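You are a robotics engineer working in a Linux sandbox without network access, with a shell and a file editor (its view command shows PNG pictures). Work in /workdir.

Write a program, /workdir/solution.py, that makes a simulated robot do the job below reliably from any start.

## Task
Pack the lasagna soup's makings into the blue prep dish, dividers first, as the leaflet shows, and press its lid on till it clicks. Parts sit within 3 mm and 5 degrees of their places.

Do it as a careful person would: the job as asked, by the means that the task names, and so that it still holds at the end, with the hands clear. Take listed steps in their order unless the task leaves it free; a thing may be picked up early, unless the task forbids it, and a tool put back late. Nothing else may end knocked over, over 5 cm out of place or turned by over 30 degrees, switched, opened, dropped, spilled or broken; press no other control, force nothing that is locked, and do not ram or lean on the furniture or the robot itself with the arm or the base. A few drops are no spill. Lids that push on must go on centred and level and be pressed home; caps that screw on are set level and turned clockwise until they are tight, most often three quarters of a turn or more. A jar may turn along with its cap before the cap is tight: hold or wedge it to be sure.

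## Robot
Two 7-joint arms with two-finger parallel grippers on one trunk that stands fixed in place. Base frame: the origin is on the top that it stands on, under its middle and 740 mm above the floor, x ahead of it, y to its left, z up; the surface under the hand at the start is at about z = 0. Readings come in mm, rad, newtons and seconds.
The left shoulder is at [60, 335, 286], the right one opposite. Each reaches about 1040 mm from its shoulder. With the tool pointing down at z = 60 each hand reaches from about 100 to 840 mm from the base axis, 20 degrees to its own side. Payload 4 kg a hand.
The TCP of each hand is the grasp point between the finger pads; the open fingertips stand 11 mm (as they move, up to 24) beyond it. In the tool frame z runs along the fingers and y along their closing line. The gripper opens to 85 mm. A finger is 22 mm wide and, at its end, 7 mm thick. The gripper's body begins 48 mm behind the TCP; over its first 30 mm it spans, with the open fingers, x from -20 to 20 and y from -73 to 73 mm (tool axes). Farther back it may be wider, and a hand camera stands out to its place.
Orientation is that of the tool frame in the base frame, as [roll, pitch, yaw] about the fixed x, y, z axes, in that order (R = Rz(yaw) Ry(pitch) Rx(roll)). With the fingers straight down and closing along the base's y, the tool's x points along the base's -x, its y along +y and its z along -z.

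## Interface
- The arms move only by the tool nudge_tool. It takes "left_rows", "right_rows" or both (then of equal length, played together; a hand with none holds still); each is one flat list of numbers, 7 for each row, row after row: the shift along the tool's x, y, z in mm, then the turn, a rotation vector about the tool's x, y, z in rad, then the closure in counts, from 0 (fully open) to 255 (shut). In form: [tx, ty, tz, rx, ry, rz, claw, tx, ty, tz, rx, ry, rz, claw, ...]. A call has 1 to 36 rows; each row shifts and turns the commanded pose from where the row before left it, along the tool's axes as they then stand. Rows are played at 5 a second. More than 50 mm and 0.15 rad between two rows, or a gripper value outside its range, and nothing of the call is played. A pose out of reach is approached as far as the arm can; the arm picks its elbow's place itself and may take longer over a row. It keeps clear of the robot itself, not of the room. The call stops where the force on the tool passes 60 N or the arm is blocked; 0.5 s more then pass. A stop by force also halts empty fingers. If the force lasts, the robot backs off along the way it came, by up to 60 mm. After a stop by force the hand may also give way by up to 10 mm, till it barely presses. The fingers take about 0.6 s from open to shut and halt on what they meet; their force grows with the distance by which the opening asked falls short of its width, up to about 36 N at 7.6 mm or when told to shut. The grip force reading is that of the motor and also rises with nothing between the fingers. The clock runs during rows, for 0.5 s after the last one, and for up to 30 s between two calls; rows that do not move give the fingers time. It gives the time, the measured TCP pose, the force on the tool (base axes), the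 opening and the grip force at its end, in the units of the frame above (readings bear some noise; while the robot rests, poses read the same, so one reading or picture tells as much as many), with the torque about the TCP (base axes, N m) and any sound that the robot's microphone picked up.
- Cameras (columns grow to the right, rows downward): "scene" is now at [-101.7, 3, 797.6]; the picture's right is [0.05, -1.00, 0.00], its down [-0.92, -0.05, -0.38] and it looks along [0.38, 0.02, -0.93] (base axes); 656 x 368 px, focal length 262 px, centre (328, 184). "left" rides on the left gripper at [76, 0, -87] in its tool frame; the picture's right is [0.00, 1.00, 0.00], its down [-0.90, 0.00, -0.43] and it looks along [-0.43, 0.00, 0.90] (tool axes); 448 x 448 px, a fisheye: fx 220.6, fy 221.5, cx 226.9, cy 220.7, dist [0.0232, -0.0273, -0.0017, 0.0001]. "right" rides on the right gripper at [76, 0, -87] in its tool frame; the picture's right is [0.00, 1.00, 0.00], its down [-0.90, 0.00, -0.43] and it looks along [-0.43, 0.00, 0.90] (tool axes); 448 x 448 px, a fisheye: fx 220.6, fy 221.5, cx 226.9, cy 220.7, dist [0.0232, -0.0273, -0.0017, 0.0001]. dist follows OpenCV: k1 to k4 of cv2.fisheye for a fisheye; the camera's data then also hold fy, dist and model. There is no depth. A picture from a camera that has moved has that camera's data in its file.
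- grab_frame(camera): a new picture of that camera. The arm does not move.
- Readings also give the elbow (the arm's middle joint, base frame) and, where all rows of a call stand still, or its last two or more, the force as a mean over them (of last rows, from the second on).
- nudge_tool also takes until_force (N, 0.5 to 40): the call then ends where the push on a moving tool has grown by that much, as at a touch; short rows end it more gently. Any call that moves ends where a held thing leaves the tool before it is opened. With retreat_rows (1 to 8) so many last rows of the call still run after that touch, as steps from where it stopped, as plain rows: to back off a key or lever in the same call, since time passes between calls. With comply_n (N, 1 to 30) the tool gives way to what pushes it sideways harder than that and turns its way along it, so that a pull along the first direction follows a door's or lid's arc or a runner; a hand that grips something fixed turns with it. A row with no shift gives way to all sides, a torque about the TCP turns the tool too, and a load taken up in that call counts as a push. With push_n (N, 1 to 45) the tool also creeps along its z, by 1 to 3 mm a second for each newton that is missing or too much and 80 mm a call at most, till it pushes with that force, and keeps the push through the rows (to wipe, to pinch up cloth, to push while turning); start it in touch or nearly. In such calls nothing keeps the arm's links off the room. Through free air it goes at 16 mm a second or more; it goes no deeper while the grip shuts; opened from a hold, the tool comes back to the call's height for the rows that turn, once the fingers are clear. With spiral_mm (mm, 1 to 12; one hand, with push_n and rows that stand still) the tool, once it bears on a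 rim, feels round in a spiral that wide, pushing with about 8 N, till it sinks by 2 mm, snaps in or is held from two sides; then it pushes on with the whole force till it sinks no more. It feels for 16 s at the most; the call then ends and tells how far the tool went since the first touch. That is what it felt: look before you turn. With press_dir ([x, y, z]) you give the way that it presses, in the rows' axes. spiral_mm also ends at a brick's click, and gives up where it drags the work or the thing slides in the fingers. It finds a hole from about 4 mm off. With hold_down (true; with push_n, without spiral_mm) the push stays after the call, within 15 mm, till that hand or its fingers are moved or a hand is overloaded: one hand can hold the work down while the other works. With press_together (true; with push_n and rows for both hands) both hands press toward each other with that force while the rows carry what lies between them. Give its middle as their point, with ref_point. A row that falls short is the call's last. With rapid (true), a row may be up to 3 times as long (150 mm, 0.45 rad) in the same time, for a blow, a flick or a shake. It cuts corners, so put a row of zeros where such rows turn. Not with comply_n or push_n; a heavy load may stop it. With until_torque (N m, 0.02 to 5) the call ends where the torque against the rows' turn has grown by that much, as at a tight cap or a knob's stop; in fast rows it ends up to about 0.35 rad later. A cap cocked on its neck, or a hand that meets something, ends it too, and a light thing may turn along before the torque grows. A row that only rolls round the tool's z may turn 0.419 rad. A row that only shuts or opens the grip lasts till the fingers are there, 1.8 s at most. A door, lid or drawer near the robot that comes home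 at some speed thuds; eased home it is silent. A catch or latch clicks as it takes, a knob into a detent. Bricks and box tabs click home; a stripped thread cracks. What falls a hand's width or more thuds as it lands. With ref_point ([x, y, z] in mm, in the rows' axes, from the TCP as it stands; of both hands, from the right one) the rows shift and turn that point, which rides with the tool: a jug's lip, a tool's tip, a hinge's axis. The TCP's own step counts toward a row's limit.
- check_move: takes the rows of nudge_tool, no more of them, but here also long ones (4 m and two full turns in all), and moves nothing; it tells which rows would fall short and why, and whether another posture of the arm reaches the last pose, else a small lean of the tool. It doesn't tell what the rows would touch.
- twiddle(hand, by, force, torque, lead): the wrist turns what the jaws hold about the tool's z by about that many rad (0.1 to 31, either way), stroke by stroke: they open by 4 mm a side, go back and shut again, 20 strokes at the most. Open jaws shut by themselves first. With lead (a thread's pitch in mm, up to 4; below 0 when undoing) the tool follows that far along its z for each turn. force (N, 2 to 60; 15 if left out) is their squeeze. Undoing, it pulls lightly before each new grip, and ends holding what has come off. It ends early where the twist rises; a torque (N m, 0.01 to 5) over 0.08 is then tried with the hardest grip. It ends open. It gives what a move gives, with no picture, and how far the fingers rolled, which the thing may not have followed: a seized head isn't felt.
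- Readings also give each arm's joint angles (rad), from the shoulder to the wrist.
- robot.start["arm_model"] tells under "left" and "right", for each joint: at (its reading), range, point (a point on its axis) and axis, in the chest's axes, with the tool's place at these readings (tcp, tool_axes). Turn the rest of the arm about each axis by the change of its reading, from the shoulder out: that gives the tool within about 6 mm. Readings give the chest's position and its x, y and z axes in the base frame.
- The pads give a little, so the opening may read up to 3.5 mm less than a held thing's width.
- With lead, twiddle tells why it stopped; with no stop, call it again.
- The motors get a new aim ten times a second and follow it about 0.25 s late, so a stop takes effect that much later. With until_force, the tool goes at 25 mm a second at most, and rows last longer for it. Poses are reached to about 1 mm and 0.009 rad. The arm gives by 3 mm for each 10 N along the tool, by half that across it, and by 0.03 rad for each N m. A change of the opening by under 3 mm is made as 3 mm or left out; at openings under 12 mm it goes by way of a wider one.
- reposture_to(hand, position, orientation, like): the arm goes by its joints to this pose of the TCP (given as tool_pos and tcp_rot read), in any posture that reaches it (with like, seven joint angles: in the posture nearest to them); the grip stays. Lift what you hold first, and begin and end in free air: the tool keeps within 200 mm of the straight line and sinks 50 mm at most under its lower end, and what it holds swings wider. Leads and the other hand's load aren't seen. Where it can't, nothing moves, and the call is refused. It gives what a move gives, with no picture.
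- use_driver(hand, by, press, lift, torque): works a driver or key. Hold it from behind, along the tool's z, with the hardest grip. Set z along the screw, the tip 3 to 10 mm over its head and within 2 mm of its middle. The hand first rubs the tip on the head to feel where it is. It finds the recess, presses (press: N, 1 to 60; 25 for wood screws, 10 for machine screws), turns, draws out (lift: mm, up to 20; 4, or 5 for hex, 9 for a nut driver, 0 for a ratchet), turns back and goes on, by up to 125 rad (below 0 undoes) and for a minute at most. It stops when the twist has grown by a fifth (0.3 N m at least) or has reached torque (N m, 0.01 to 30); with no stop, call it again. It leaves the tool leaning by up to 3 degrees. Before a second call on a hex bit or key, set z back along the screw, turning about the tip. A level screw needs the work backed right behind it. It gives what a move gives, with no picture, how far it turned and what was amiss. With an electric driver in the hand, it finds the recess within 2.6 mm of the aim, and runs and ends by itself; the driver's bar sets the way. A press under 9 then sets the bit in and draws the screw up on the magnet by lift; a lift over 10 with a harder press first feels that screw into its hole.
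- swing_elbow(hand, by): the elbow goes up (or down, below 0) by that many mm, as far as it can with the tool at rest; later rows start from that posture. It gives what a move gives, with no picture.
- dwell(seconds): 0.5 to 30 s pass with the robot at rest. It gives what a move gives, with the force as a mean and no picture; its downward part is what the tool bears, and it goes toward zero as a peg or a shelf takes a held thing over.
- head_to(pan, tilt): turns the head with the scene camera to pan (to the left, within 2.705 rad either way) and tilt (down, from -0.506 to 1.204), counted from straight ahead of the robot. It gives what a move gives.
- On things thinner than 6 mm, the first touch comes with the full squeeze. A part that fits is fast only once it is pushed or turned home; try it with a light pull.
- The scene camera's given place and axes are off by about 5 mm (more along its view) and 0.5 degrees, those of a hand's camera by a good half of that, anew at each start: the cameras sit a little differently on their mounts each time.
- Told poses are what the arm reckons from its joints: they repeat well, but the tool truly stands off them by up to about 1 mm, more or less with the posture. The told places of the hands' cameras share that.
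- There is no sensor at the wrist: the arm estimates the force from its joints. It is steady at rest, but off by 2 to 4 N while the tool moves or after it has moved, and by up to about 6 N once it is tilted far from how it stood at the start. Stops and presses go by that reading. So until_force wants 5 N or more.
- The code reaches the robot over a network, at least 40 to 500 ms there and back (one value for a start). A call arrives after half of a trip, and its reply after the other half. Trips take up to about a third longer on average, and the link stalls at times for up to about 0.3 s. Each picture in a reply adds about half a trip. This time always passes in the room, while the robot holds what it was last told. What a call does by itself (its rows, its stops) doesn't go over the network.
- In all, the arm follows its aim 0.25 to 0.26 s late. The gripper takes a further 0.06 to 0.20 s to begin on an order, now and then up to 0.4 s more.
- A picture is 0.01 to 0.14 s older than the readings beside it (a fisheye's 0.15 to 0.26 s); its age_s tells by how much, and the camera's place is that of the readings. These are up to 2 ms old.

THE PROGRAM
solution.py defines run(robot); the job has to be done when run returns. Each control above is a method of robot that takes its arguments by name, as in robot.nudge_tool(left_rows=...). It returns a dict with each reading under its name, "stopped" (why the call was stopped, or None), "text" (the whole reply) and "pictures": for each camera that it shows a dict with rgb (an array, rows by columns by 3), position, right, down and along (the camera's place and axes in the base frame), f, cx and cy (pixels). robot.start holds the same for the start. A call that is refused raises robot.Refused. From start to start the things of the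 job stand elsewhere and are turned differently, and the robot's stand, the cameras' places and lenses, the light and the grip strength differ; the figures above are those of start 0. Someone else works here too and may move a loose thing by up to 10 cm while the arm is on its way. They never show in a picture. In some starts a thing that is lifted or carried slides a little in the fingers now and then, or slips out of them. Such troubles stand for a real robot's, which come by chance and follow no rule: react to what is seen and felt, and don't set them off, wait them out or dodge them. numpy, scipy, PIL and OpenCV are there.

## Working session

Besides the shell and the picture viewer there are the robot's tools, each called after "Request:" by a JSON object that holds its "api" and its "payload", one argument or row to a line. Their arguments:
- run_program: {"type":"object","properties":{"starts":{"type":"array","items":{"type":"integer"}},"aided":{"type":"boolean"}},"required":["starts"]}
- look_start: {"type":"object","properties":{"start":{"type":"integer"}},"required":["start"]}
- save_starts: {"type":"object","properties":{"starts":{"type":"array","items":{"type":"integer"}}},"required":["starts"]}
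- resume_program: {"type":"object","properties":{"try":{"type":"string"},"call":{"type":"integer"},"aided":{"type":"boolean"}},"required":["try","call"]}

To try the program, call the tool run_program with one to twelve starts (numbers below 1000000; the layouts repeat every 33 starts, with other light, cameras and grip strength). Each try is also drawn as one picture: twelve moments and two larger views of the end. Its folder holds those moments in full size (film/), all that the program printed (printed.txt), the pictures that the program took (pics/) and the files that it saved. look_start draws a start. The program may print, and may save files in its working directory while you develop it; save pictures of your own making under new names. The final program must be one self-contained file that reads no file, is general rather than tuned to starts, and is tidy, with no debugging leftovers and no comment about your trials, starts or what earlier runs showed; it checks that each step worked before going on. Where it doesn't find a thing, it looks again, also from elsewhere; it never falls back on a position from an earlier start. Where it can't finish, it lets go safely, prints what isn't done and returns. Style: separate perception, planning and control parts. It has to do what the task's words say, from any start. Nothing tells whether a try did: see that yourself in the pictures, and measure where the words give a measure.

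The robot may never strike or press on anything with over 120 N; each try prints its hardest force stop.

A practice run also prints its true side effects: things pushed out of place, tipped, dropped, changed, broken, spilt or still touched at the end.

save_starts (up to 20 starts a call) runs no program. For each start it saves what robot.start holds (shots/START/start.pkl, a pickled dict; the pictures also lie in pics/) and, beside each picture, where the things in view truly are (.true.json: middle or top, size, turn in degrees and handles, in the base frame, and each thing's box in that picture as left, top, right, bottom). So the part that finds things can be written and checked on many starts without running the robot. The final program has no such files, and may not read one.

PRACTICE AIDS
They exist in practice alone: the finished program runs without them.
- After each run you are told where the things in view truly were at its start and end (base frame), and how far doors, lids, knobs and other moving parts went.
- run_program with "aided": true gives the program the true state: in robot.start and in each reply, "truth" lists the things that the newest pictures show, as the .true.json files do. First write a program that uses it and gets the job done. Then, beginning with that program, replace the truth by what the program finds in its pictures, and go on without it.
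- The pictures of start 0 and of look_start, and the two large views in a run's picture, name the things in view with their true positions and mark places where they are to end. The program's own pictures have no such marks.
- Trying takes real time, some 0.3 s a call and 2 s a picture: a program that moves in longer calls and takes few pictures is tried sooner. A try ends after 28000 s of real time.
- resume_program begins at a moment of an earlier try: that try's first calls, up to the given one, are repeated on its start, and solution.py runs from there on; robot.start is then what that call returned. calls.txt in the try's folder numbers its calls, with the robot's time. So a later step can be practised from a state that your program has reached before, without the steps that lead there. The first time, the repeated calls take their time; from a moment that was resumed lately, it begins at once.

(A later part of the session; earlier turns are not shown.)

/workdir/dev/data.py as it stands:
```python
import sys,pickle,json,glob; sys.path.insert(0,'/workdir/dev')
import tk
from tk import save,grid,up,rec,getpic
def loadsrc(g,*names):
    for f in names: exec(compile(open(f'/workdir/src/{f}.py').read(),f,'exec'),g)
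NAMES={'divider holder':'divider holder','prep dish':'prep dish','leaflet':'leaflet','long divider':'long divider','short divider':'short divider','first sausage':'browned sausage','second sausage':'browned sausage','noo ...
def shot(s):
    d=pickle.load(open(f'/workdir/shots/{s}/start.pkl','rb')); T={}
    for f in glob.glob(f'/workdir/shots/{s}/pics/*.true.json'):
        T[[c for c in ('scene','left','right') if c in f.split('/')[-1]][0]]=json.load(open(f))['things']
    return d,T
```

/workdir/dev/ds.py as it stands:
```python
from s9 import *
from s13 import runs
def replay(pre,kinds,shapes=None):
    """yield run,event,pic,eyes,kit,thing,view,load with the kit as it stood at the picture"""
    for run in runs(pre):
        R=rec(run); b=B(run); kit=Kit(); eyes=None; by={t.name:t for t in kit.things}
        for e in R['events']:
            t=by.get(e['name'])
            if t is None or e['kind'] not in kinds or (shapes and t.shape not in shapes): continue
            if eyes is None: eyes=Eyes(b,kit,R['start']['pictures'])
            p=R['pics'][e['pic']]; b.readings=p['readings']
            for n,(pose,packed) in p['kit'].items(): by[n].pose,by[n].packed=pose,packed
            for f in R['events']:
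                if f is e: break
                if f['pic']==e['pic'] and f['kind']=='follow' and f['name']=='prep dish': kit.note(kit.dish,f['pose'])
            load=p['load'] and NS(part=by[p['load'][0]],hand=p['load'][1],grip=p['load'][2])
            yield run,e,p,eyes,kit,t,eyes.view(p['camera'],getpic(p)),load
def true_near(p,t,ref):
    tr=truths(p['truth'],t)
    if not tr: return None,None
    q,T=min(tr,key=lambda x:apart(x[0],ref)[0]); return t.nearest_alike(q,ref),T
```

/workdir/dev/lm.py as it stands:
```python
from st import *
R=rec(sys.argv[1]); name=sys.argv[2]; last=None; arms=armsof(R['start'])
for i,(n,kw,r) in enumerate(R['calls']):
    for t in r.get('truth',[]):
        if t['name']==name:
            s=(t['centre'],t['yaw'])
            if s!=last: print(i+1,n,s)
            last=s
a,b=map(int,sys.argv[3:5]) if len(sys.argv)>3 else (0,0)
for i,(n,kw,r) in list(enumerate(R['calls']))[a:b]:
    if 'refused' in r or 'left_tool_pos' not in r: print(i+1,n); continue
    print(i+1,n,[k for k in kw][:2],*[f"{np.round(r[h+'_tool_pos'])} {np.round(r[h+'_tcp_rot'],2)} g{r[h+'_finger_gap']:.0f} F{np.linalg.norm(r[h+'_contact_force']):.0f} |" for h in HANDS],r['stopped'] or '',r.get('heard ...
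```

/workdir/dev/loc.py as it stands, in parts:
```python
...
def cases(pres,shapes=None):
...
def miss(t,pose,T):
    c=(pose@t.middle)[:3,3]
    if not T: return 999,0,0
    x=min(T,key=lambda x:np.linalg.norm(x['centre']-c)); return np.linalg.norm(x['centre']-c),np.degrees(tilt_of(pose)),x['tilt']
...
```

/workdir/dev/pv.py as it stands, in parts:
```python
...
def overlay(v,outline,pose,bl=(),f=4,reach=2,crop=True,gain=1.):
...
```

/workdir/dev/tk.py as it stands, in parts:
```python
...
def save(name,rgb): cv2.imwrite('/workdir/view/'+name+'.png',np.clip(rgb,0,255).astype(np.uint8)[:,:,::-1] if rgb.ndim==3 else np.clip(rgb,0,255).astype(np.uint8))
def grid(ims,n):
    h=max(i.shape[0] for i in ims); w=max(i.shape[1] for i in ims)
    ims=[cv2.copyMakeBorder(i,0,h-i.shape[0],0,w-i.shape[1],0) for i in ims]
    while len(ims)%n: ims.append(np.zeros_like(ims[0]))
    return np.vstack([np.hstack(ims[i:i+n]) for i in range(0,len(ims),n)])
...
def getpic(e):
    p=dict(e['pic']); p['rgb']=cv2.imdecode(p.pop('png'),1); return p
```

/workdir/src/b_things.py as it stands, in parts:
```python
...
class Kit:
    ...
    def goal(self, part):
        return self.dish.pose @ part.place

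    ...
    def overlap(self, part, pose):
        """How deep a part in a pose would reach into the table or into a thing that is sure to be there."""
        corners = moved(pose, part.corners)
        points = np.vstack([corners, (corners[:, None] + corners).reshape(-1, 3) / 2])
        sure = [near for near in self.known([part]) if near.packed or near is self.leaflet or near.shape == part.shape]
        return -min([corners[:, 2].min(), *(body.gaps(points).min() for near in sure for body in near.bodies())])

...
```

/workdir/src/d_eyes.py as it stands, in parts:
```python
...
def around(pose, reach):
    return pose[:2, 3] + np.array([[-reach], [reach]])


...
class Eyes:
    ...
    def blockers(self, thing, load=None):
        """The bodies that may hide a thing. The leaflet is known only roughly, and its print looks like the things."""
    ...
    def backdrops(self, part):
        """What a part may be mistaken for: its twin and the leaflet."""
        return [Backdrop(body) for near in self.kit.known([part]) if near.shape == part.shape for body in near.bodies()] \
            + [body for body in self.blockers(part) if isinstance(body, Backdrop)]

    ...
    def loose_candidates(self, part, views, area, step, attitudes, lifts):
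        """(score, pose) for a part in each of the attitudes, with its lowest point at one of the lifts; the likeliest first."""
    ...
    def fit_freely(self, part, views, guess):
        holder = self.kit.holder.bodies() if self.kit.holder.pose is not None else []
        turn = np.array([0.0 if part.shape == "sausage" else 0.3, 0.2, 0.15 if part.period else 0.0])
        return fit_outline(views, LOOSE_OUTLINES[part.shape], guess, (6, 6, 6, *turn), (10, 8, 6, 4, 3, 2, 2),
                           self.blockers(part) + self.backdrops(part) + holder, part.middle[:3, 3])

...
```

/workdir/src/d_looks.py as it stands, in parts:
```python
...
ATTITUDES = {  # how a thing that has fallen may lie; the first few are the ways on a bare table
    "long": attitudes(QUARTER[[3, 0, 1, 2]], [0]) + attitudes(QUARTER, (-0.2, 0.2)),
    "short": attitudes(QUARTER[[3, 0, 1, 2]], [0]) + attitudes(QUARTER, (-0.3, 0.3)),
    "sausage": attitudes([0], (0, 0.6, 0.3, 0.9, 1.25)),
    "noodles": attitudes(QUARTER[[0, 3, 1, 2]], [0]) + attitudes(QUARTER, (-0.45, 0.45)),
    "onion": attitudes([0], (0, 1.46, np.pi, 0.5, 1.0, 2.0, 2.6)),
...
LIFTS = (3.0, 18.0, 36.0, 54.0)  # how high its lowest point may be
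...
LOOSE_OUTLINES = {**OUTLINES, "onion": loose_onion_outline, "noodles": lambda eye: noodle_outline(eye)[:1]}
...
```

Request:
{"api": "run_program", "payload": {
  "starts": [42,44,46,39],
  "aided": true
}}

```text
start 42: the program ran to its end; ended at 690 s after 387 calls; force stops 0; side effects: none; picture: runs/043_start42/film.png
truly, at the start (base frame, mm): prep dish middle [271.0, 12.0, 29.0], turned -100.0 degrees; long divider middle [257.0, -256.0, 30.0], turned -56.0 degrees; short divider middle [218.0, -283.0, 30.0], turned -56.0 degrees; browned sausage middle [434.0, 303.0, 19.0], turned -96.0 degrees; browned sausage middle [484.0, 295.0, 19.0], turned -101.0 degrees; lasagna noodle bundle middle [304.0, 469.0, 13.0], turned -141.0 degrees; onion tub middle [189.0, 337.0, 21.0], turned 178.0 degrees; spinach tub middle [486.0, 60.0, 21.0], turned -29.0 degrees; dish lid middle [555.0, -292.0, 17.0], turned -65.0 degrees; leaflet middle [679.0, 79.0, 133.0], turned -90.0 degrees; oblong plate middle [459.0, 299.0, 6.0], turned -99.0 degrees; divider holder middle [238.0, -269.0, 10.0], turned -56.0 degrees
truly, at the end (base frame, mm): prep dish middle [271.0, 11.0, 29.0], turned -100.0 degrees; long divider middle [271.0, 12.0, 30.0], turned -100.0 degrees; short divider middle [266.0, -18.0, 30.0], turned -10.0 degrees; browned sausage middle [330.0, 39.0, 20.0], turned -100.0 degrees; browned sausage middle [298.0, 45.0, 20.0], turned -100.0 degrees; lasagna noodle bundle middle [240.0, 54.0, 19.0], turned 80.0 degrees; onion tub middle [296.0, -62.0, 27.0], turned -141.0 degrees; spinach tub middle [218.0, -53.0, 31.0], turned -9.0 degrees; dish lid middle [555.0, -292.0, 17.0], turned -65.0 degrees; oblong plate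 middle [459.0, 299.0, 6.0], turned -99.0 degrees; leaflet middle [679.0, 79.0, 133.0], turned -90.0 degrees
  DROP short divider at dish [108. -12. 138.] call 52
short divider: induced
  > found short divider at [ 269. -130.   24.] tilt 0 (true [-0. -1.  0.] tilt 0) pic 12
  DROP first sausage at dish [-127.   94.  134.] call 108
first sausage: induced
  > found first sausage at [401. 116.  14.] tilt 0 (true [ 0. -1.  0.] tilt 72) pic 23
  > rescue first sausage at [401. 116.  14.] tilt 0 (true [ 0. -1.  0.] tilt 72) call 123
  DROP second sausage at dish [-71.  52. 136.] call 175
second sausage: induced
  > found second sausage at [332.  63.  57.] tilt 17 (true [ 0. -1.  1.] tilt 16) in dish [-61.  51.  57.] pic 35
  > rescue second sausage at [332.  63.  57.] tilt 17 (true [ 0. -1.  1.] tilt 16) in dish [-61.  51.  57.] call 190
  DROP onion tub at dish [-28.  41. 142.] call 268
onion tub: induced
  > found onion tub at [313.  31.  56.] tilt 9 (true [ 3.  2. -1.] tilt 0) in dish [-27.  39.  56.] pic 51
  > rescue onion tub at [313.  31.  56.] tilt 9 (true [ 3.  2. -1.] tilt 0) in dish [-27.  39.  56.] call 283
  DROP spinach tub at dish [ 49. -22. 137.] call 333
spinach tub: induced
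   eyes locate spinach tub -> None pic 62
Not finished: the spinach tub is nowhere to be seen. Not in place: spinach tub, lid.
TRUE long(-1.0,-0.2,0|0,0) shor(0.1,0.6,0|0,0) saus(0.2,-0.8,-4|0,72) saus(-0.2,-1.3,0|0,0) nood(1.0,0.0,0|0,0) onio(0.2,-0.8,0|0,0) spin(0.8,-5.2,-10|0,83) lid(249.1,332.3,-50|35,0)
cpu 42 pics 73

start 44: the program ran to its end; ended at 756 s after 420 calls; force stops 0; side effects: none; picture: runs/043_start44/film.png
truly, at the start (base frame, mm): prep dish middle [189.0, -36.0, 29.0], turned 77.0 degrees; long divider middle [202.0, -307.0, 30.0], turned -100.0 degrees; short divider middle [155.0, -298.0, 30.0], turned -100.0 degrees; browned sausage middle [365.0, 374.0, 19.0], turned -111.0 degrees; browned sausage middle [410.0, 354.0, 19.0], turned -116.0 degrees; lasagna noodle bundle middle [147.0, 143.0, 13.0], turned -176.0 degrees; onion tub middle [240.0, 297.0, 21.0], turned 104.0 degrees; spinach tub middle [291.0, 195.0, 21.0], turned 164.0 degrees; dish lid middle [368.0, -348.0, 17.0], turned 98.0 degrees; oblong plate middle [388.0, 364.0, 6.0], turned -114.0 degrees; leaflet middle [627.0, -49.0, 133.0], turned -92.0 degrees; divider holder middle [179.0, -302.0, 10.0], turned -100.0 degrees
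truly, at the end (base frame, mm): prep dish middle [188.0, -36.0, 29.0], turned 78.0 degrees; long divider middle [189.0, -36.0, 30.0], turned 78.0 degrees; short divider middle [195.0, -6.0, 30.0], turned 168.0 degrees; browned sausage middle [159.0, -67.0, 20.0], turned 78.0 degrees; browned sausage middle [127.0, -61.0, 20.0], turned 77.0 degrees; lasagna noodle bundle middle [215.0, -82.0, 19.0], turned -102.0 degrees; onion tub middle [164.0, 38.0, 27.0], turned 145.0 degrees; spinach tub middle [239.0, 22.0, 27.0], turned 107.0 degrees; dish lid middle [188.0, -36.0, 67.0], turned -102.0 degrees; divider holder middle [179.0, -302.0, 10.0], turned -100.0 degrees; leaflet middle [627.0, -49.0, 133.0], turned -92.0 degrees
  DROP long divider at dish [-44. -18. 138.] call 24
long divider: induced
  > found long divider at [178. -56.  36.] tilt 97 (true [ 0. -0.  1.] tilt 96) in dish [-22.   6.  36.] pic 7
  > rescue long divider at [178. -56.  36.] tilt 97 (true [ 0. -0.  1.] tilt 96) in dish [-22.   6.  36.] call 39
  > hand_over 1.6 call 45
   heard thud call 115
  DROP first sausage at dish [ 116. -112.  136.] call 118
first sausage: induced
  > found first sausage at [343.  83.  14.] tilt 0 (true [-0. -0.  0.] tilt 144) pic 21
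  DROP second sausage at dish [ 24. -51. 136.] call 171
second sausage: induced
  > found second sausage at [254.   3.  49.] tilt 49 (true [-0.  1.  1.] tilt 57) in dish [ 52. -55.  49.] pic 32
  > rescue second sausage at [254.   3.  49.] tilt 49 (true [-0.  1.  1.] tilt 57) in dish [ 52. -55.  49.] call 186
  > drag second sausage by [-4.8 -0.1] yaw -0 wall -0 call 223
  DROP noodle bundle at dish [ 17. -31. 137.] call 250
noodle bundle: induced
  > found noodle bundle at [213. -41.  68.] tilt 3 (true [ 0. -1. -1.] tilt 0) in dish [  1. -26.  68.] pic 44
  > rescue noodle bundle at [213. -41.  68.] tilt 3 (true [ 0. -1. -1.] tilt 0) in dish [  1. -26.  68.] call 265
   eyes measure onion tub -> None pic 51
   heard thud call 326
  DROP onion tub at dish [179.  49. 139.] call 329
onion tub: induced
  > found onion tub at [177. 149.  21.] tilt 0 (true [2. 1. 0.] tilt 0) pic 58
All is packed and the lid is on.
TRUE long(0.2,-1.0,0|0,0) shor(-0.6,-0.8,0|0,1) saus(0.9,0.5,-6|-1,144) saus(1.6,-0.1,-6|0,36) nood(-1.4,2.0,0|0,0) onio(-1.0,0.2,0|0,0) spin(-0.3,0.6,0|0,0) lid(-0.0,0.0,0|0,0)
cpu 45 pics 74

start 46: the program ran to its end; ended at 963 s after 565 calls; force stops 0; side effects: none; picture: runs/043_start46/film.png
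truly, at the start (base frame, mm): prep dish middle [325.0, -51.0, 29.0], turned -67.0 degrees; long divider middle [228.0, -318.0, 30.0], turned -126.0 degrees; short divider middle [190.0, -290.0, 30.0], turned -126.0 degrees; browned sausage middle [483.0, 284.0, 19.0], turned -54.0 degrees; browned sausage middle [525.0, 311.0, 19.0], turned -59.0 degrees; lasagna noodle bundle middle [276.0, 267.0, 13.0], turned -177.0 degrees; onion tub middle [369.0, 137.0, 21.0], turned -160.0 degrees; spinach tub middle [502.0, 137.0, 21.0], turned -78.0 degrees; dish lid middle [410.0, -369.0, 17.0], turned -97.0 degrees; leaflet middle [668.0, -67.0, 133.0], turned -91.0 degrees; oblong plate middle [504.0, 298.0, 6.0], turned -57.0 degrees; divider holder middle [209.0, -304.0, 10.0], turned -126.0 degrees
truly, at the end (base frame, mm): prep dish middle [326.0, -51.0, 29.0], turned -67.0 degrees; long divider middle [325.0, -50.0, 30.0], turned -67.0 degrees; short divider middle [337.0, -78.0, 30.0], turned -157.0 degrees; browned sausage middle [361.0, 5.0, 20.0], turned -67.0 degrees; browned sausage middle [330.0, -7.0, 20.0], turned -67.0 degrees; lasagna noodle bundle middle [276.0, -29.0, 19.0], turned 113.0 degrees; onion tub middle [386.0, -97.0, 27.0], turned 179.0 degrees; spinach tub middle [317.0, -128.0, 27.0], turned -145.0 degrees; dish lid middle [326.0, -51.0, 67.0], turned -67.0 degrees; divider holder middle [209.0, -304.0, 10.0], turned -126.0 degrees; leaflet middle [668.0, -67.0, 133.0], turned -91.0 degrees; oblong plate middle [504.0, 298.0, 6.0], turned -57.0 degrees
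[322. -83.  58.] tilt 18 (true [ 0. -0.  1.] tilt 18) in dish [ 29. -16.  58.] pic 7
  > rescue long divider at [322. -83.  58.] tilt 18 (true [ 0. -0.  1.] tilt 18) in dish [ 29. -16.  58.] call 38
  > hand_over 0.3 call 44
   heard thud call 99
  DROP first sausage at dish [-100.  163.  135.] call 102
first sausage: induced
  > found first sausage at [435. 107.  14.] tilt 0 (true [-0. -0.  0.] tilt 0) pic 21
  DROP second sausage at dish [-81. 151. 134.] call 155
second sausage: induced
  > found second sausage at [432.  84.  14.] tilt 0 (true [-0. -0.  0.] tilt 0) pic 32
second sausage: the left arm was stopped on its way
  > found second sausage at [392.  36.  14.] tilt 0 (true [ 0. -0.  0.] tilt 0) pic 38
  > rescue second sausage at [392.  36.  14.] tilt 0 (true [ 0. -0.  0.] tilt 0) call 196
  > drag second sausage by [ 0. 24.] yaw 0 wall 0 call 196
second sausage: there was no room for the fingers
  > found second sausage at [408.  52.  14.] tilt 0 (true [ 1. -0.  0.] tilt 0) pic 42
  > rescue second sausage at [408.  52.  14.] tilt 0 (true [ 1. -0.  0.] tilt 0) call 229
  > rescue second sausage at [470.  30.  14.] tilt 0 (true [-1. -1.  0.] tilt 0) call 242
  DROP noodle bundle at dish [-154.   40.  142.] call 298
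noodle bundle: induced
  > found noodle bundle at [295. 110.  43.] tilt 35 (true [-1.  0. -0.] tilt 35) pic 55
  > rescue noodle bundle at [295. 110.  43.] tilt 35 (true [-1.  0. -0.] tilt 35) call 313
  DROP onion tub at dish [  6.  77. 137.] call 365
onion tub: induced
   eyes locate onion tub -> None pic 66
  > found onion tub at [398. -27.  78.] tilt 1 (true [-0. -0.  1.] tilt 0) in dish [ 6. 76. 78.] pic 69
  > rescue onion tub at [398. -27.  78.] tilt 1 (true [-0. -0.  1.] tilt 0) in dish [ 6. 76. 78.] call 389
  DROP spinach tub at dish [ 12.  80. 143.] call 440
spinach tub: induced
  > found spinach tub at [403. -30.  79.] tilt 1 (true [ 0. -1. -0.] tilt 0) in dish [12. 79. 79.] pic 80
  > rescue spinach tub at [403. -30.  79.] tilt 1 (true [ 0. -1. -0.] tilt 0) in dish [12. 79. 79.] call 455
  DROP lid at dish [106.  19. 135.] call 509
lid: induced
  > found lid at [ 395. -167.   60.] tilt 21 (true [ 1. -1.  1.] tilt 21) pic 92
  > rescue lid at [ 395. -167.   60.] tilt 21 (true [ 1. -1.  1.] tilt 21) call 524
All is packed and the lid is on.
TRUE long(-1.3,-0.5,0|0,0) shor(-0.4,0.8,0|0,0) saus(0.1,0.1,0|0,0) saus(-0.9,-1.1,0|0,0) nood(-1.8,0.6,0|0,0) onio(-1.0,-2.1,0|0,0) spin(-0.7,0.2,0|0,0) lid(0.0,0.0,0|0,0)
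cpu 73 pics 98

start 39: the program ran to its end; ended at 770 s after 422 calls; force stops 0; side effects: none; picture: runs/043_start39/film.png
truly, at the start (base frame, mm): prep dish middle [405.0, 32.0, 29.0], turned 103.0 degrees; long divider middle [228.0, -247.0, 30.0], turned -120.0 degrees; short divider middle [187.0, -223.0, 30.0], turned -120.0 degrees; browned sausage middle [514.0, 395.0, 19.0], turned -110.0 degrees; browned sausage middle [560.0, 375.0, 19.0], turned -115.0 degrees; lasagna noodle bundle middle [342.0, 293.0, 13.0], turned 49.0 degrees; onion tub middle [518.0, 209.0, 21.0], turned -107.0 degrees; spinach tub middle [233.0, 65.0, 21.0], turned -143.0 degrees; dish lid middle [428.0, -380.0, 17.0], turned 77.0 degrees; leaflet middle [673.0, 47.0, 133.0], turned -88.0 degrees; oblong plate middle [537.0, 385.0, 6.0], turned -113.0 degrees; divider holder middle [207.0, -235.0, 10.0], turned -120.0 degrees
truly, at the end (base frame, mm): prep dish middle [364.0, 27.0, 29.0], turned 100.0 degrees; long divider middle [364.0, 27.0, 30.0], turned 100.0 degrees; short divider middle [359.0, 56.0, 30.0], turned 10.0 degrees; browned sausage middle [427.0, 10.0, 20.0], turned -78.0 degrees; browned sausage middle [316.0, -20.0, 20.0], turned 99.0 degrees; lasagna noodle bundle middle [342.0, 293.0, 13.0], turned 49.0 degrees; onion tub middle [518.0, 209.0, 21.0], turned -107.0 degrees; spinach tub middle [233.0, 65.0, 21.0], turned -143.0 degrees; dish lid middle [428.0, -380.0, 17.0], turned 77.0 degrees; leaflet middle [673.0, 47.0, 133.0], turned -88.0 degrees; divider holder middle [207.0, -235.0, 10.0], turned -120.0 degrees; oblong plate middle [537.0, 385.0, 6.0], turned -113.0 degrees
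gers
  > found second sausage at [463.  18.  20.] tilt 0 (true [ 0. -0.  0.] tilt 144) in dish [-26. -58.  20.] pic 38
  > rescue second sausage at [463.  18.  20.] tilt 0 (true [ 0. -0.  0.] tilt 144) in dish [-26. -58.  20.] call 245
second sausage: it is not in the fingers
  > found second sausage at [458.  18.  20.] tilt 0 (true [1. 0. 0.] tilt 144) in dish [-26. -59.  20.] pic 43
  > rescue second sausage at [458.  18.  20.] tilt 0 (true [1. 0. 0.] tilt 144) in dish [-26. -59.  20.] call 268
second sausage: it is not in the fingers
  > found second sausage at [453.  17.  20.] tilt 0 (true [ 1. -0.  0.] tilt 144) in dish [-26. -59.  20.] pic 48
  > rescue second sausage at [453.  17.  20.] tilt 0 (true [ 1. -0.  0.] tilt 144) in dish [-26. -59.  20.] call 291
second sausage: it is not in the fingers
  > found second sausage at [450.  15.  20.] tilt 0 (true [0. 1. 0.] tilt 144) in dish [-26. -59.  20.] pic 53
  > rescue second sausage at [450.  15.  20.] tilt 0 (true [0. 1. 0.] tilt 144) in dish [-26. -59.  20.] call 314
second sausage: it is not in the fingers
  > found second sausage at [445.  14.  20.] tilt 0 (true [0. 1. 0.] tilt 144) in dish [-25. -59.  20.] pic 58
  > rescue second sausage at [445.  14.  20.] tilt 0 (true [0. 1. 0.] tilt 144) in dish [-25. -59.  20.] call 337
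second sausage: it is not in the fingers
  > found second sausage at [441.  14.  20.] tilt 0 (true [-0.  1.  0.] tilt 144) in dish [-26. -59.  20.] pic 63
  > rescue second sausage at [441.  14.  20.] tilt 0 (true [-0.  1.  0.] tilt 144) in dish [-26. -59.  20.] call 360
second sausage: it is not in the fingers
  > found second sausage at [434.  14.  20.] tilt 0 (true [ 2. -1.  0.] tilt 144) in dish [-26. -59.  20.] pic 68
  > rescue second sausage at [434.  14.  20.] tilt 0 (true [ 2. -1.  0.] tilt 144) in dish [-26. -59.  20.] call 386
second sausage: it is not in the fingers
  > found second sausage at [431.  12.  20.] tilt 0 (true [ 1. -0.  0.] tilt 144) in dish [-26. -59.  20.] pic 73
  > rescue second sausage at [431.  12.  20.] tilt 0 (true [ 1. -0.  0.] tilt 144) in dish [-26. -59.  20.] call 409
second sausage: it is not in the fingers
Not finished: too many setbacks with the second sausage. Not in place: second sausage, noodle bundle, onion tub, spinach tub, lid.
TRUE long(0.0,0.0,0|0,0) shor(-0.1,0.6,0|0,0) saus(0.0,1.4,0|-1,0) saus(0.0,33.4,0|-1,0) nood(303.8,13.5,-6|-51,0) onio(216.2,-96.7,-6|0,0) spin(107.9,119.0,-6|0,0) lid(-411.9,7.6,-50|-23,0)
cpu 60 pics 75
```

```bash
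cd /workdir/dev; head -12 ../runs/043_start39/printed.txt | tail -6; python lm.py 043_start39 'prep dish' 244 256 | tail -14; cat > see.py <<'EOF'
from st import *
R=rec(sys.argv[1]); save('a',grid([getpic(R['pics'][int(i)])['rgb'] for i in sys.argv[2:]],3))
EOF
python see.py 043_start42 59 60 61 62; grep -n "ATTITUDES\|LIFTS" -A7 ../src/d_looks.py | head -70
```

```text
  DROP short divider at dish [-84.  64. 136.] call 116
short divider: induced
  > found short divider at [268. -87.   2.] tilt 90 (true [2. 1. 0.] tilt 90) pic 19
  > rescue short divider at [268. -87.   2.] tilt 90 (true [2. 1. 0.] tilt 90) call 131
  > hand_over 1.6 call 137
  DROP second sausage at dish [-12.  -6. 135.] call 207
393 nudge_tool ([369.0, 28.0, 29.0], 100.0)
417 nudge_tool ([364.0, 27.0, 29.0], 100.0)
245 grab_frame
246 reposture_to ['hand', 'position'] [506.  30. 144.] [-2.79  0.    1.85] g85 F2 | [ 411. -257.  926.] [1.85 0.86 1.99] g85 F2 |  
247 nudge_tool ['left_rows'] [506.  31. 144.] [-2.79  0.    1.85] g46 F2 | [ 411. -257.  926.] [1.85 0.86 1.99] g85 F2 |  
248 dwell ['seconds'] [506.  31. 144.] [-2.79  0.    1.85] g46 F2 | [ 411. -257.  926.] [1.85 0.86 1.99] g85 F2 |  
249 grab_frame
250 nudge_tool ['left_rows'] [492.  27. 106.] [-2.79  0.    1.84] g46 F3 | [ 411. -257.  926.] [1.85 0.86 1.99] g85 F2 |  
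251 nudge_tool ['left_rows', 'until_force'] [469.  20.  41.] [-2.79  0.    1.84] g47 F2 | [ 411. -257.  926.] [1.85 0.86 1.99] g85 F2 |  
252 nudge_tool ['left_rows'] [471.  22.  41.] [-2.79  0.    1.83] g34 F3 | [ 411. -257.  926.] [1.85 0.86 1.99] g85 F2 |  
253 nudge_tool ['left_rows'] [469.  20.  41.] [-2.79  0.    1.84] g40 F1 | [ 411. -257.  926.] [1.85 0.86 1.99] g85 F2 |  
254 dwell ['seconds'] [469.  20.  41.] [-2.79  0.    1.84] g40 F1 | [ 411. -257.  926.] [1.85 0.86 1.99] g85 F2 |  
255 nudge_tool ['left_rows'] [469.  21. 136.] [-2.79  0.    1.84] g40 F3 | [ 411. -257.  926.] [1.85 0.86 1.99] g85 F2 |  
256 reposture_to ['hand', 'position'] [463. -25. 260.] [3.14 0.   1.57] g40 F1 | [ 411. -257.  926.] [1.85 0.86 1.99] g85 F2 |  
188:ATTITUDES = {  # how a thing that has fallen may lie; the first few are the ways on a bare table
189-    "long": attitudes(QUARTER[[3, 0, 1, 2]], [0]) + attitudes(QUARTER, (-0.2, 0.2)),
190-    "short": attitudes(QUARTER[[3, 0, 1, 2]], [0]) + attitudes(QUARTER, (-0.3, 0.3)),
191-    "sausage": attitudes([0], (0, 0.6, 0.3, 0.9, 1.25)),
192-    "noodles": attitudes(QUARTER[[0, 3, 1, 2]], [0]) + attitudes(QUARTER, (-0.45, 0.45)),
193-    "onion": attitudes([0], (0, 1.46, np.pi, 0.5, 1.0, 2.0, 2.6)),
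194-    "spinach": attitudes([0], (0, 1.46, np.pi, 0.5, 1.0, 2.0, 2.6)),
195-    "lid": attitudes([0], (0, 0.15, 0.3)) + attitudes((0.18, 0.36), (0, -0.18, 0.18))}
196:LIFTS = (3.0, 18.0, 36.0, 54.0)  # how high its lowest point may be
197-BULKS = {  # the tints inside of a thing
198-    "long": divider_bulk("white", 104),
199-    "short": divider_bulk("orange", 74),
200-    "sausage": [("brown", box_points(np.linspace(-46, 46, 9), (-7, 0, 7), [14]), 1.0)],
201-    "noodles": [("yellow", box_points((-50, -38, -26, 26, 38, 50), (-18, 0, 18), (7, 19)), 0.8),
202-                ("red", box_points([0], (-18, 0, 18), (7, 19)), 0.2)],
203-    "onion": tub_bulk("pale straw"),
```

View /workdir/view/a.png

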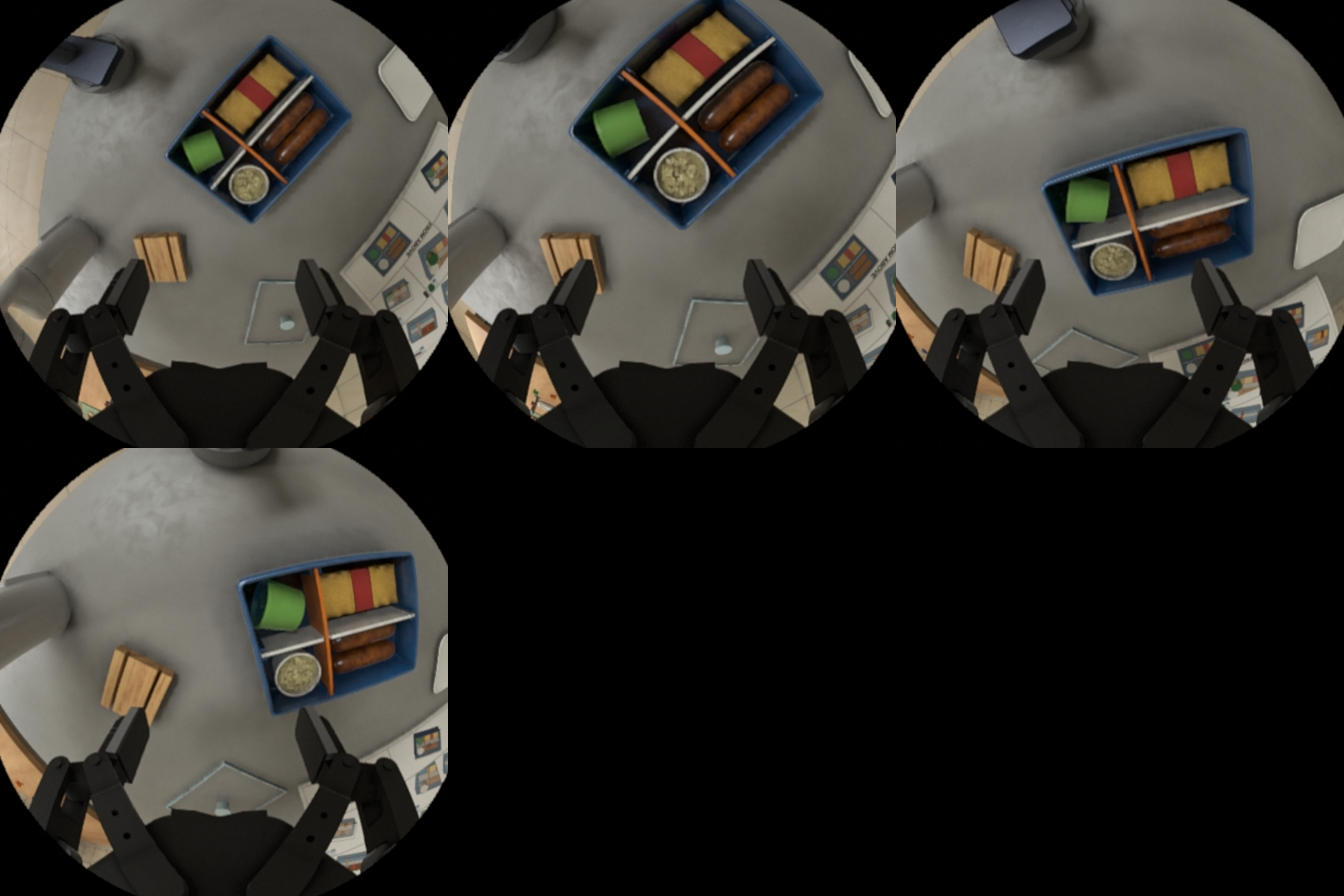

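```bash
cd /workdir/dev; cat ../src/d_looks.py | sed -n 1,187p; sed -n 203,220p ../src/d_looks.py; cat > lf2.py <<'EOF'
from loc import *
for run,e,eyes,kit,t,views,spot,T in cases([sys.argv[1]],sys.argv[2:3]):
    if len(sys.argv)>3 and e['pic']!=int(sys.argv[3]): continue
    area=around(spot,50); print(run,e['pic'],spot[:3,3],T[0]['centre'],T[0]['tilt'])
    c=eyes.loose_candidates(t,views,area,4,ATTITUDES[t.shape],LIFTS)[:8]; ims=[]
    c+=[(0,kit.goal(t))]
    fits=[]
    for s,g in c:
        f=eyes.fit_freely(t,views,g); fits.append(f); print('%.2f'%s,'guess',np.round(miss(t,g,T)),'fit',np.round(miss(t,f.pose,T)),'sup %.2f seen %.2f ov %.1f'%(f.support,f.seen,kit.overlap(t,f.pose)))
    f=min(fits,key=lambda f:miss(t,f.pose,T)[0]+abs(np.subtract(*miss(t,f.pose,T)[1:]))/5)
    save('a',grid([overlay(v,LOOSE_OUTLINES[t.shape],f.pose,eyes.blockers(t)+eyes.backdrops(t),f=6) for v in views],3))
EOF
python lf2.py 043_start42 spinach
```

```text
# ======================================================================================================
# Perception: what the things look like
# ======================================================================================================


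def spread_along(half_x, half_y, radius, z, spacing):
    return resample(ring_points(half_x, half_y, radius, z), spacing)[0]


def circle(radius, z, count):
    angles = np.arange(count) * 2 * np.pi / count
    return np.column_stack([radius * np.cos(angles), radius * np.sin(angles), np.full(count, float(z))])


def on_sheet(across, up):
    """Points on the leaflet's page: `across` in mm from its middle, `up` from 0 at its foot to 1."""
    return np.array([SHEET_FOOT + s * (SHEET_TOP - SHEET_FOOT) + X * u for u in across for s in up])


def divider_pattern(tint, half):
    along = np.linspace(4 - half, half - 4, 14)
    return [(tint, box_points(along, [0], (46, 34)), 0.8),
            (tint, box_points(along, (-7, 7), [48]), -0.3),
            (tint, box_points((-half - 12, -half - 6, half + 6, half + 12), [0], [46]), -0.2),
            ("wood", box_points((-36, -12, 12, 36), (14, 26, 38), [14]), 0.2)]


def tub_pattern(tint, rim):
    return [(tint, np.vstack([circle(8, 36, 5), circle(18, 38, 10)]), 0.75), (rim, circle(26, 42, 16), 0.25),
            (tint, circle(36, 42, 12), -0.6), ("wood", circle(12, 38, 6), -0.3)]


PATTERNS = {
    "leaflet": [("print", on_sheet((-165, -135, -65, -35, 35, 65, 135, 165), (0.44, 0.72)), 0.35),
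                ("print", on_sheet((-115, -85, 75, 105, 135), (0.12, 0.2)), 0.35),
                ("paper", on_sheet((-190, -170, -25, 20, 185), (0.05, 0.14, 0.23)), 0.2),
                ("paper", on_sheet((130, 160, 190), [0.95]), 0.1),
                ("print", on_sheet((-190, -170, -25, 20, 185), (0.05, 0.14, 0.23)), -0.3),
                ("paper", np.vstack([on_sheet((-225, 225), (0.05, 0.15, 0.25)), on_sheet((-180, -90, 0, 90, 180), [-0.05])]), -0.2)],
    "dish": [("blue", spread_along(106, 76, 5, RIM - 2, 18), 0.8), ("blue", spread_along(104, 74, 5, 10, 35), 0.2),
             ("blue", spread_along(117, 87, 10, RIM, 18), -0.8)],
    "holder": [("stripe", box_points(np.linspace(-70, 70, 12), [-SLOT], (52, 40)), 0.5),
               ("wood", box_points((-43, -22, 0, 22, 43), (-36, -10, 0, 10, 36), [20]), 0.4),
               ("white", box_points(np.linspace(-100, 100, 14), [SLOT], [52]), 0.2),
               ("wood", spread_along(88, 55, 9, 20, 20), -0.4), ("wood", box_points((-70, -60, 60, 70), (0, SLOT), [30]), -0.2)],
    "long": divider_pattern("line", 104.5),
    "short": divider_pattern("stripe", 74.5),
    "sausage": [("brown", box_points(np.linspace(-46, 46, 9), (-7, 0, 7), [16]), 1.0),
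                ("brown", spread_along(61, 19, 19, 14, 12), -0.7), ("orange", box_points((-40, 0, 40), [0], [20]), -0.1)],
    "noodles": [("yellow", box_points((-50, -37, -24, 24, 37, 50), (-18, 0, 18), [26]), 0.7),
                ("red", box_points((-7, 7), (-18, 0, 18), [26]), 0.3), ("yellow", spread_along(66, 34, 9, 26, 15), -0.5)],
    "onion": tub_pattern("straw", "line"),
    "spinach": tub_pattern("green", "green"),
    "lid": [("line", spread_along(113, 83, 3, 8, 14), 0.7), ("ice", np.vstack([circle(4, 33, 3), circle(11, 32, 6)]), 0.3),
            ("line", spread_along(98, 68, 3, 8, 25), -0.25), ("line", spread_along(128, 98, 9, 8, 30), -0.25),
            ("ice", circle(32, 33, 8), -0.15)]}


def blueness(rgb):
    return rgb @ np.float32([-1, 0, 1])


def warmth(rgb):
    return rgb @ np.float32([1, 0, -1])


def greenness(rgb):
    return rgb @ np.float32([-0.5, 1, -0.5])


def ruddiness(rgb):
    return -greenness(rgb)


def whiteness(rgb):
    return rgb.min(-1)


def iciness(rgb):
    return rgb.mean(-1) + 2 * np.minimum(blueness(rgb), 20)


def darkness(rgb):
    return -brightness(rgb)


def ball_points(centre, radius):
    return np.vstack([circle(radius * np.cos(a), radius * np.sin(a), 24) for a in np.linspace(-1.5, 1.5, 13)]) + centre


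DISH_HULL = np.vstack([ring_points(109, 79, 6, 0)] + [ring_points(109.7 - d, 79.7 - d, 6 - d, RIM - 2.5 + 2.5 * np.sin(a))
                                                      for a in np.linspace(0, np.pi / 2, 5) for d in [2.5 - 2.5 * np.cos(a)]])
NOODLE_HULL = box_points((-56.5, 56.5), (-24.6, 24.6), (1.5, 24.1))
TUB_HULL = np.vstack([circle(23, 0, 48), circle(27.5, 42, 48)])
LID_HULL = np.vstack([ring_points(114.5, 84.5, 1, z) for z in (0, SKIRT)])


@cache
def sausage_hull(radius):
    return np.vstack([ball_points((way * (54.2 - radius), 0, 14), radius) for way in (-1, 1)])


def contour(hull, eye, spacing, cue, least, weight=1.0):
    return Stroke(*resample(silhouette(hull, eye), spacing), cue, least, weight)


def rim(points, eye, spacing, cue, least, weight=1.0):
    """A stroke along a level, counter-clockwise loop."""
    return Stroke(*resample(points if eye[2] > points[0, 2] else points[::-1], spacing), cue, least, weight)


def kept(stroke, which):
    return replace(stroke, points=stroke.points[which], directions=stroke.directions[which])


def dish_outline(eye):
    """The rim's outer edge against the table, and its inner edge on the sides whose outer wall is in sight."""
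    outer = contour(DISH_HULL, eye, 3, blueness, 6)
    inner = rim(ring_points(105.2, 75.2, 2, RIM - 1.5)[::-1], eye, 3, brightness, 0.08, 0.5)
    facing = (np.cross(Z, inner.directions) * (eye - inner.points)).sum(1) > 8
    return [kept(outer, outer.points[:, 2] > RIM - 4), kept(inner, facing)]


def divider_outline(half, cue, least, notched):
    def across(x, z, way):
        return Stroke(box_points([x], (-0.5, 0, 0.5), [z]), np.tile(way * Y, (3, 1)), cue, least, 3.0)

    def outline(eye):
        if abs(eye[1]) > 0.3 * (eye[2] - 48):
            return [contour(box_points((-half, half), (-2, 2), (0, 48)), eye, 2.5, cue, least)]
        sides = [Stroke(*resample(np.array([(-half, -2, 48), (half, -2, 48)]) * [way, way, 1], 2.0, False), cue, least)
                 for way in (-1, 1)]
        ends = [across(way * half, 4 if way * eye[0] > half and abs(eye[1]) < 4 else 48, way) for way in (-1, 1)]
        way = np.sign(CROSSING - eye[0])
        return sides + ends + [across(CROSSING - way * 4.5, 48, way)] * notched
    return outline


def noodle_outline(eye):
    band = [np.array([(way * 13.8, -way * 20, 25), (way * 13.8, way * 20, 25)]) for way in (-1, 1)]
    return [replace(contour(NOODLE_HULL, eye, 2, warmth, 10), slack=1.0)] + [Stroke(*resample(line, 2, False), ruddiness, 8) for line in band]


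def tub_rim(eye, height=42, cue=whiteness):
    return [rim(circle(27.5, height, 48), eye, 2, cue, 8), rim(circle(25.5, height, 48)[::-1], eye, 2, cue, 8)]


def lid_outline(eye):
    return [contour(LID_HULL, eye, 3, iciness, 8), rim(circle(16.5, 32, 40), eye, 2, iciness, 8, 0.6)]


OUTLINES = {
    "leaflet": lambda eye: [contour(on_sheet((-210, 210), (0, 1)), eye, 5, whiteness, 8)],
    "dish": dish_outline,
    "long": divider_outline(103.9, whiteness, 8, True),
    "short": divider_outline(73.9, warmth, 7, False),
    "sausage": lambda eye: [contour(sausage_hull(13.5), eye, 1.5, warmth, 7)],
    "noodles": noodle_outline,
    "onion": tub_rim,
    "spinach": lambda eye: [contour(TUB_HULL, eye, 2, greenness, 5)],
    "lid": lid_outline}

IN_DISH_OUTLINES = {
    **OUTLINES,
    "sausage": lambda eye: [replace(contour(sausage_hull(14.2), eye, 1.5, warmth, 7), slack=1.0)],
    "spinach": lambda eye: tub_rim(eye, 41, lambda rgb: rgb[..., 1])}
IN_DISH_BIAS = {"sausage": 0.7}  # how much farther along the dish a shape seems to lie than it does


def attitudes(rolls, pitches):
    return [pose_of(rotvec=Y * pitch) @ pose_of(rotvec=X * roll) for roll in rolls for pitch in pitches]


def tub_bulk(tint):
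    return [(tint, np.vstack([circle(14, z, 6) for z in (8, 21, 34)]), 1.0)]


def divider_bulk(tint, half):
    return [(tint, box_points(np.linspace(5 - half, half - 5, 12), [0], (7, 24, 41)), 1.0)]


def loose_onion_outline(eye):
    return [contour(TUB_HULL, eye, 2, whiteness, 6)] + (tub_rim(eye)[1:] if eye[2] > 90 else [])


QUARTER = np.linspace(0, np.pi / 2, 4)
    "onion": tub_bulk("pale straw"),
    "spinach": tub_bulk("green")}
LOOSE_OUTLINES = {**OUTLINES, "onion": loose_onion_outline, "noodles": lambda eye: noodle_outline(eye)[:1]}


def loose_pattern(thing, attitude):
    """A pattern for a thing in some attitude: its tints inside of it, and the main one nowhere in a ring around it."""
    if thing.shape not in BULKS:
        return [(tint, moved(attitude, points), weight) for tint, points, weight in PATTERNS[thing.shape]]
    ring, directions = resample(silhouette(moved(attitude, thing.corners), 2000 * Z), max(thing.size) / 10)
    return [(tint, moved(attitude, points), weight) for tint, points, weight in BULKS[thing.shape]] \
        + [(BULKS[thing.shape][0][0], ring + 9 * unit(np.cross(directions, Z)), -0.8)]
043_start42 62 [216. -50.   0.] [218.0, -53.0, 31.0] 83
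1.00 guess [ 21. 115.  83.] fit [ 14. 112.  83.] sup 0.42 seen 0.88 ov -9.0
1.00 guess [18. 57. 83.] fit [16. 45. 83.] sup 0.35 seen 0.74 ov -11.6
1.00 guess [18. 29. 83.] fit [ 4.  6. 83.] sup 0.31 seen 1.00 ov -4.3
0.99 guess [ 20. 149.  83.] fit [  4. 165.  83.] sup 0.34 seen 0.94 ov -4.2
0.99 guess [10.  0. 83.] fit [ 9. 17. 83.] sup 0.38 seen 0.95 ov 4.6
0.98 guess [13. 84. 83.] fit [ 4. 86. 83.] sup 0.40 seen 0.85 ov -4.3
0.96 guess [ 26. 180.  83.] fit [  3. 170.  83.] sup 0.42 seen 0.92 ov -6.9
0.00 guess [64.  0. 83.] fit [67. 18. 83.] sup 0.04 seen 0.55 ov 12.9
0.00 guess [ 6.  0. 83.] fit [ 7.  8. 83.] sup 0.35 seen 0.93 ov -1.2
```

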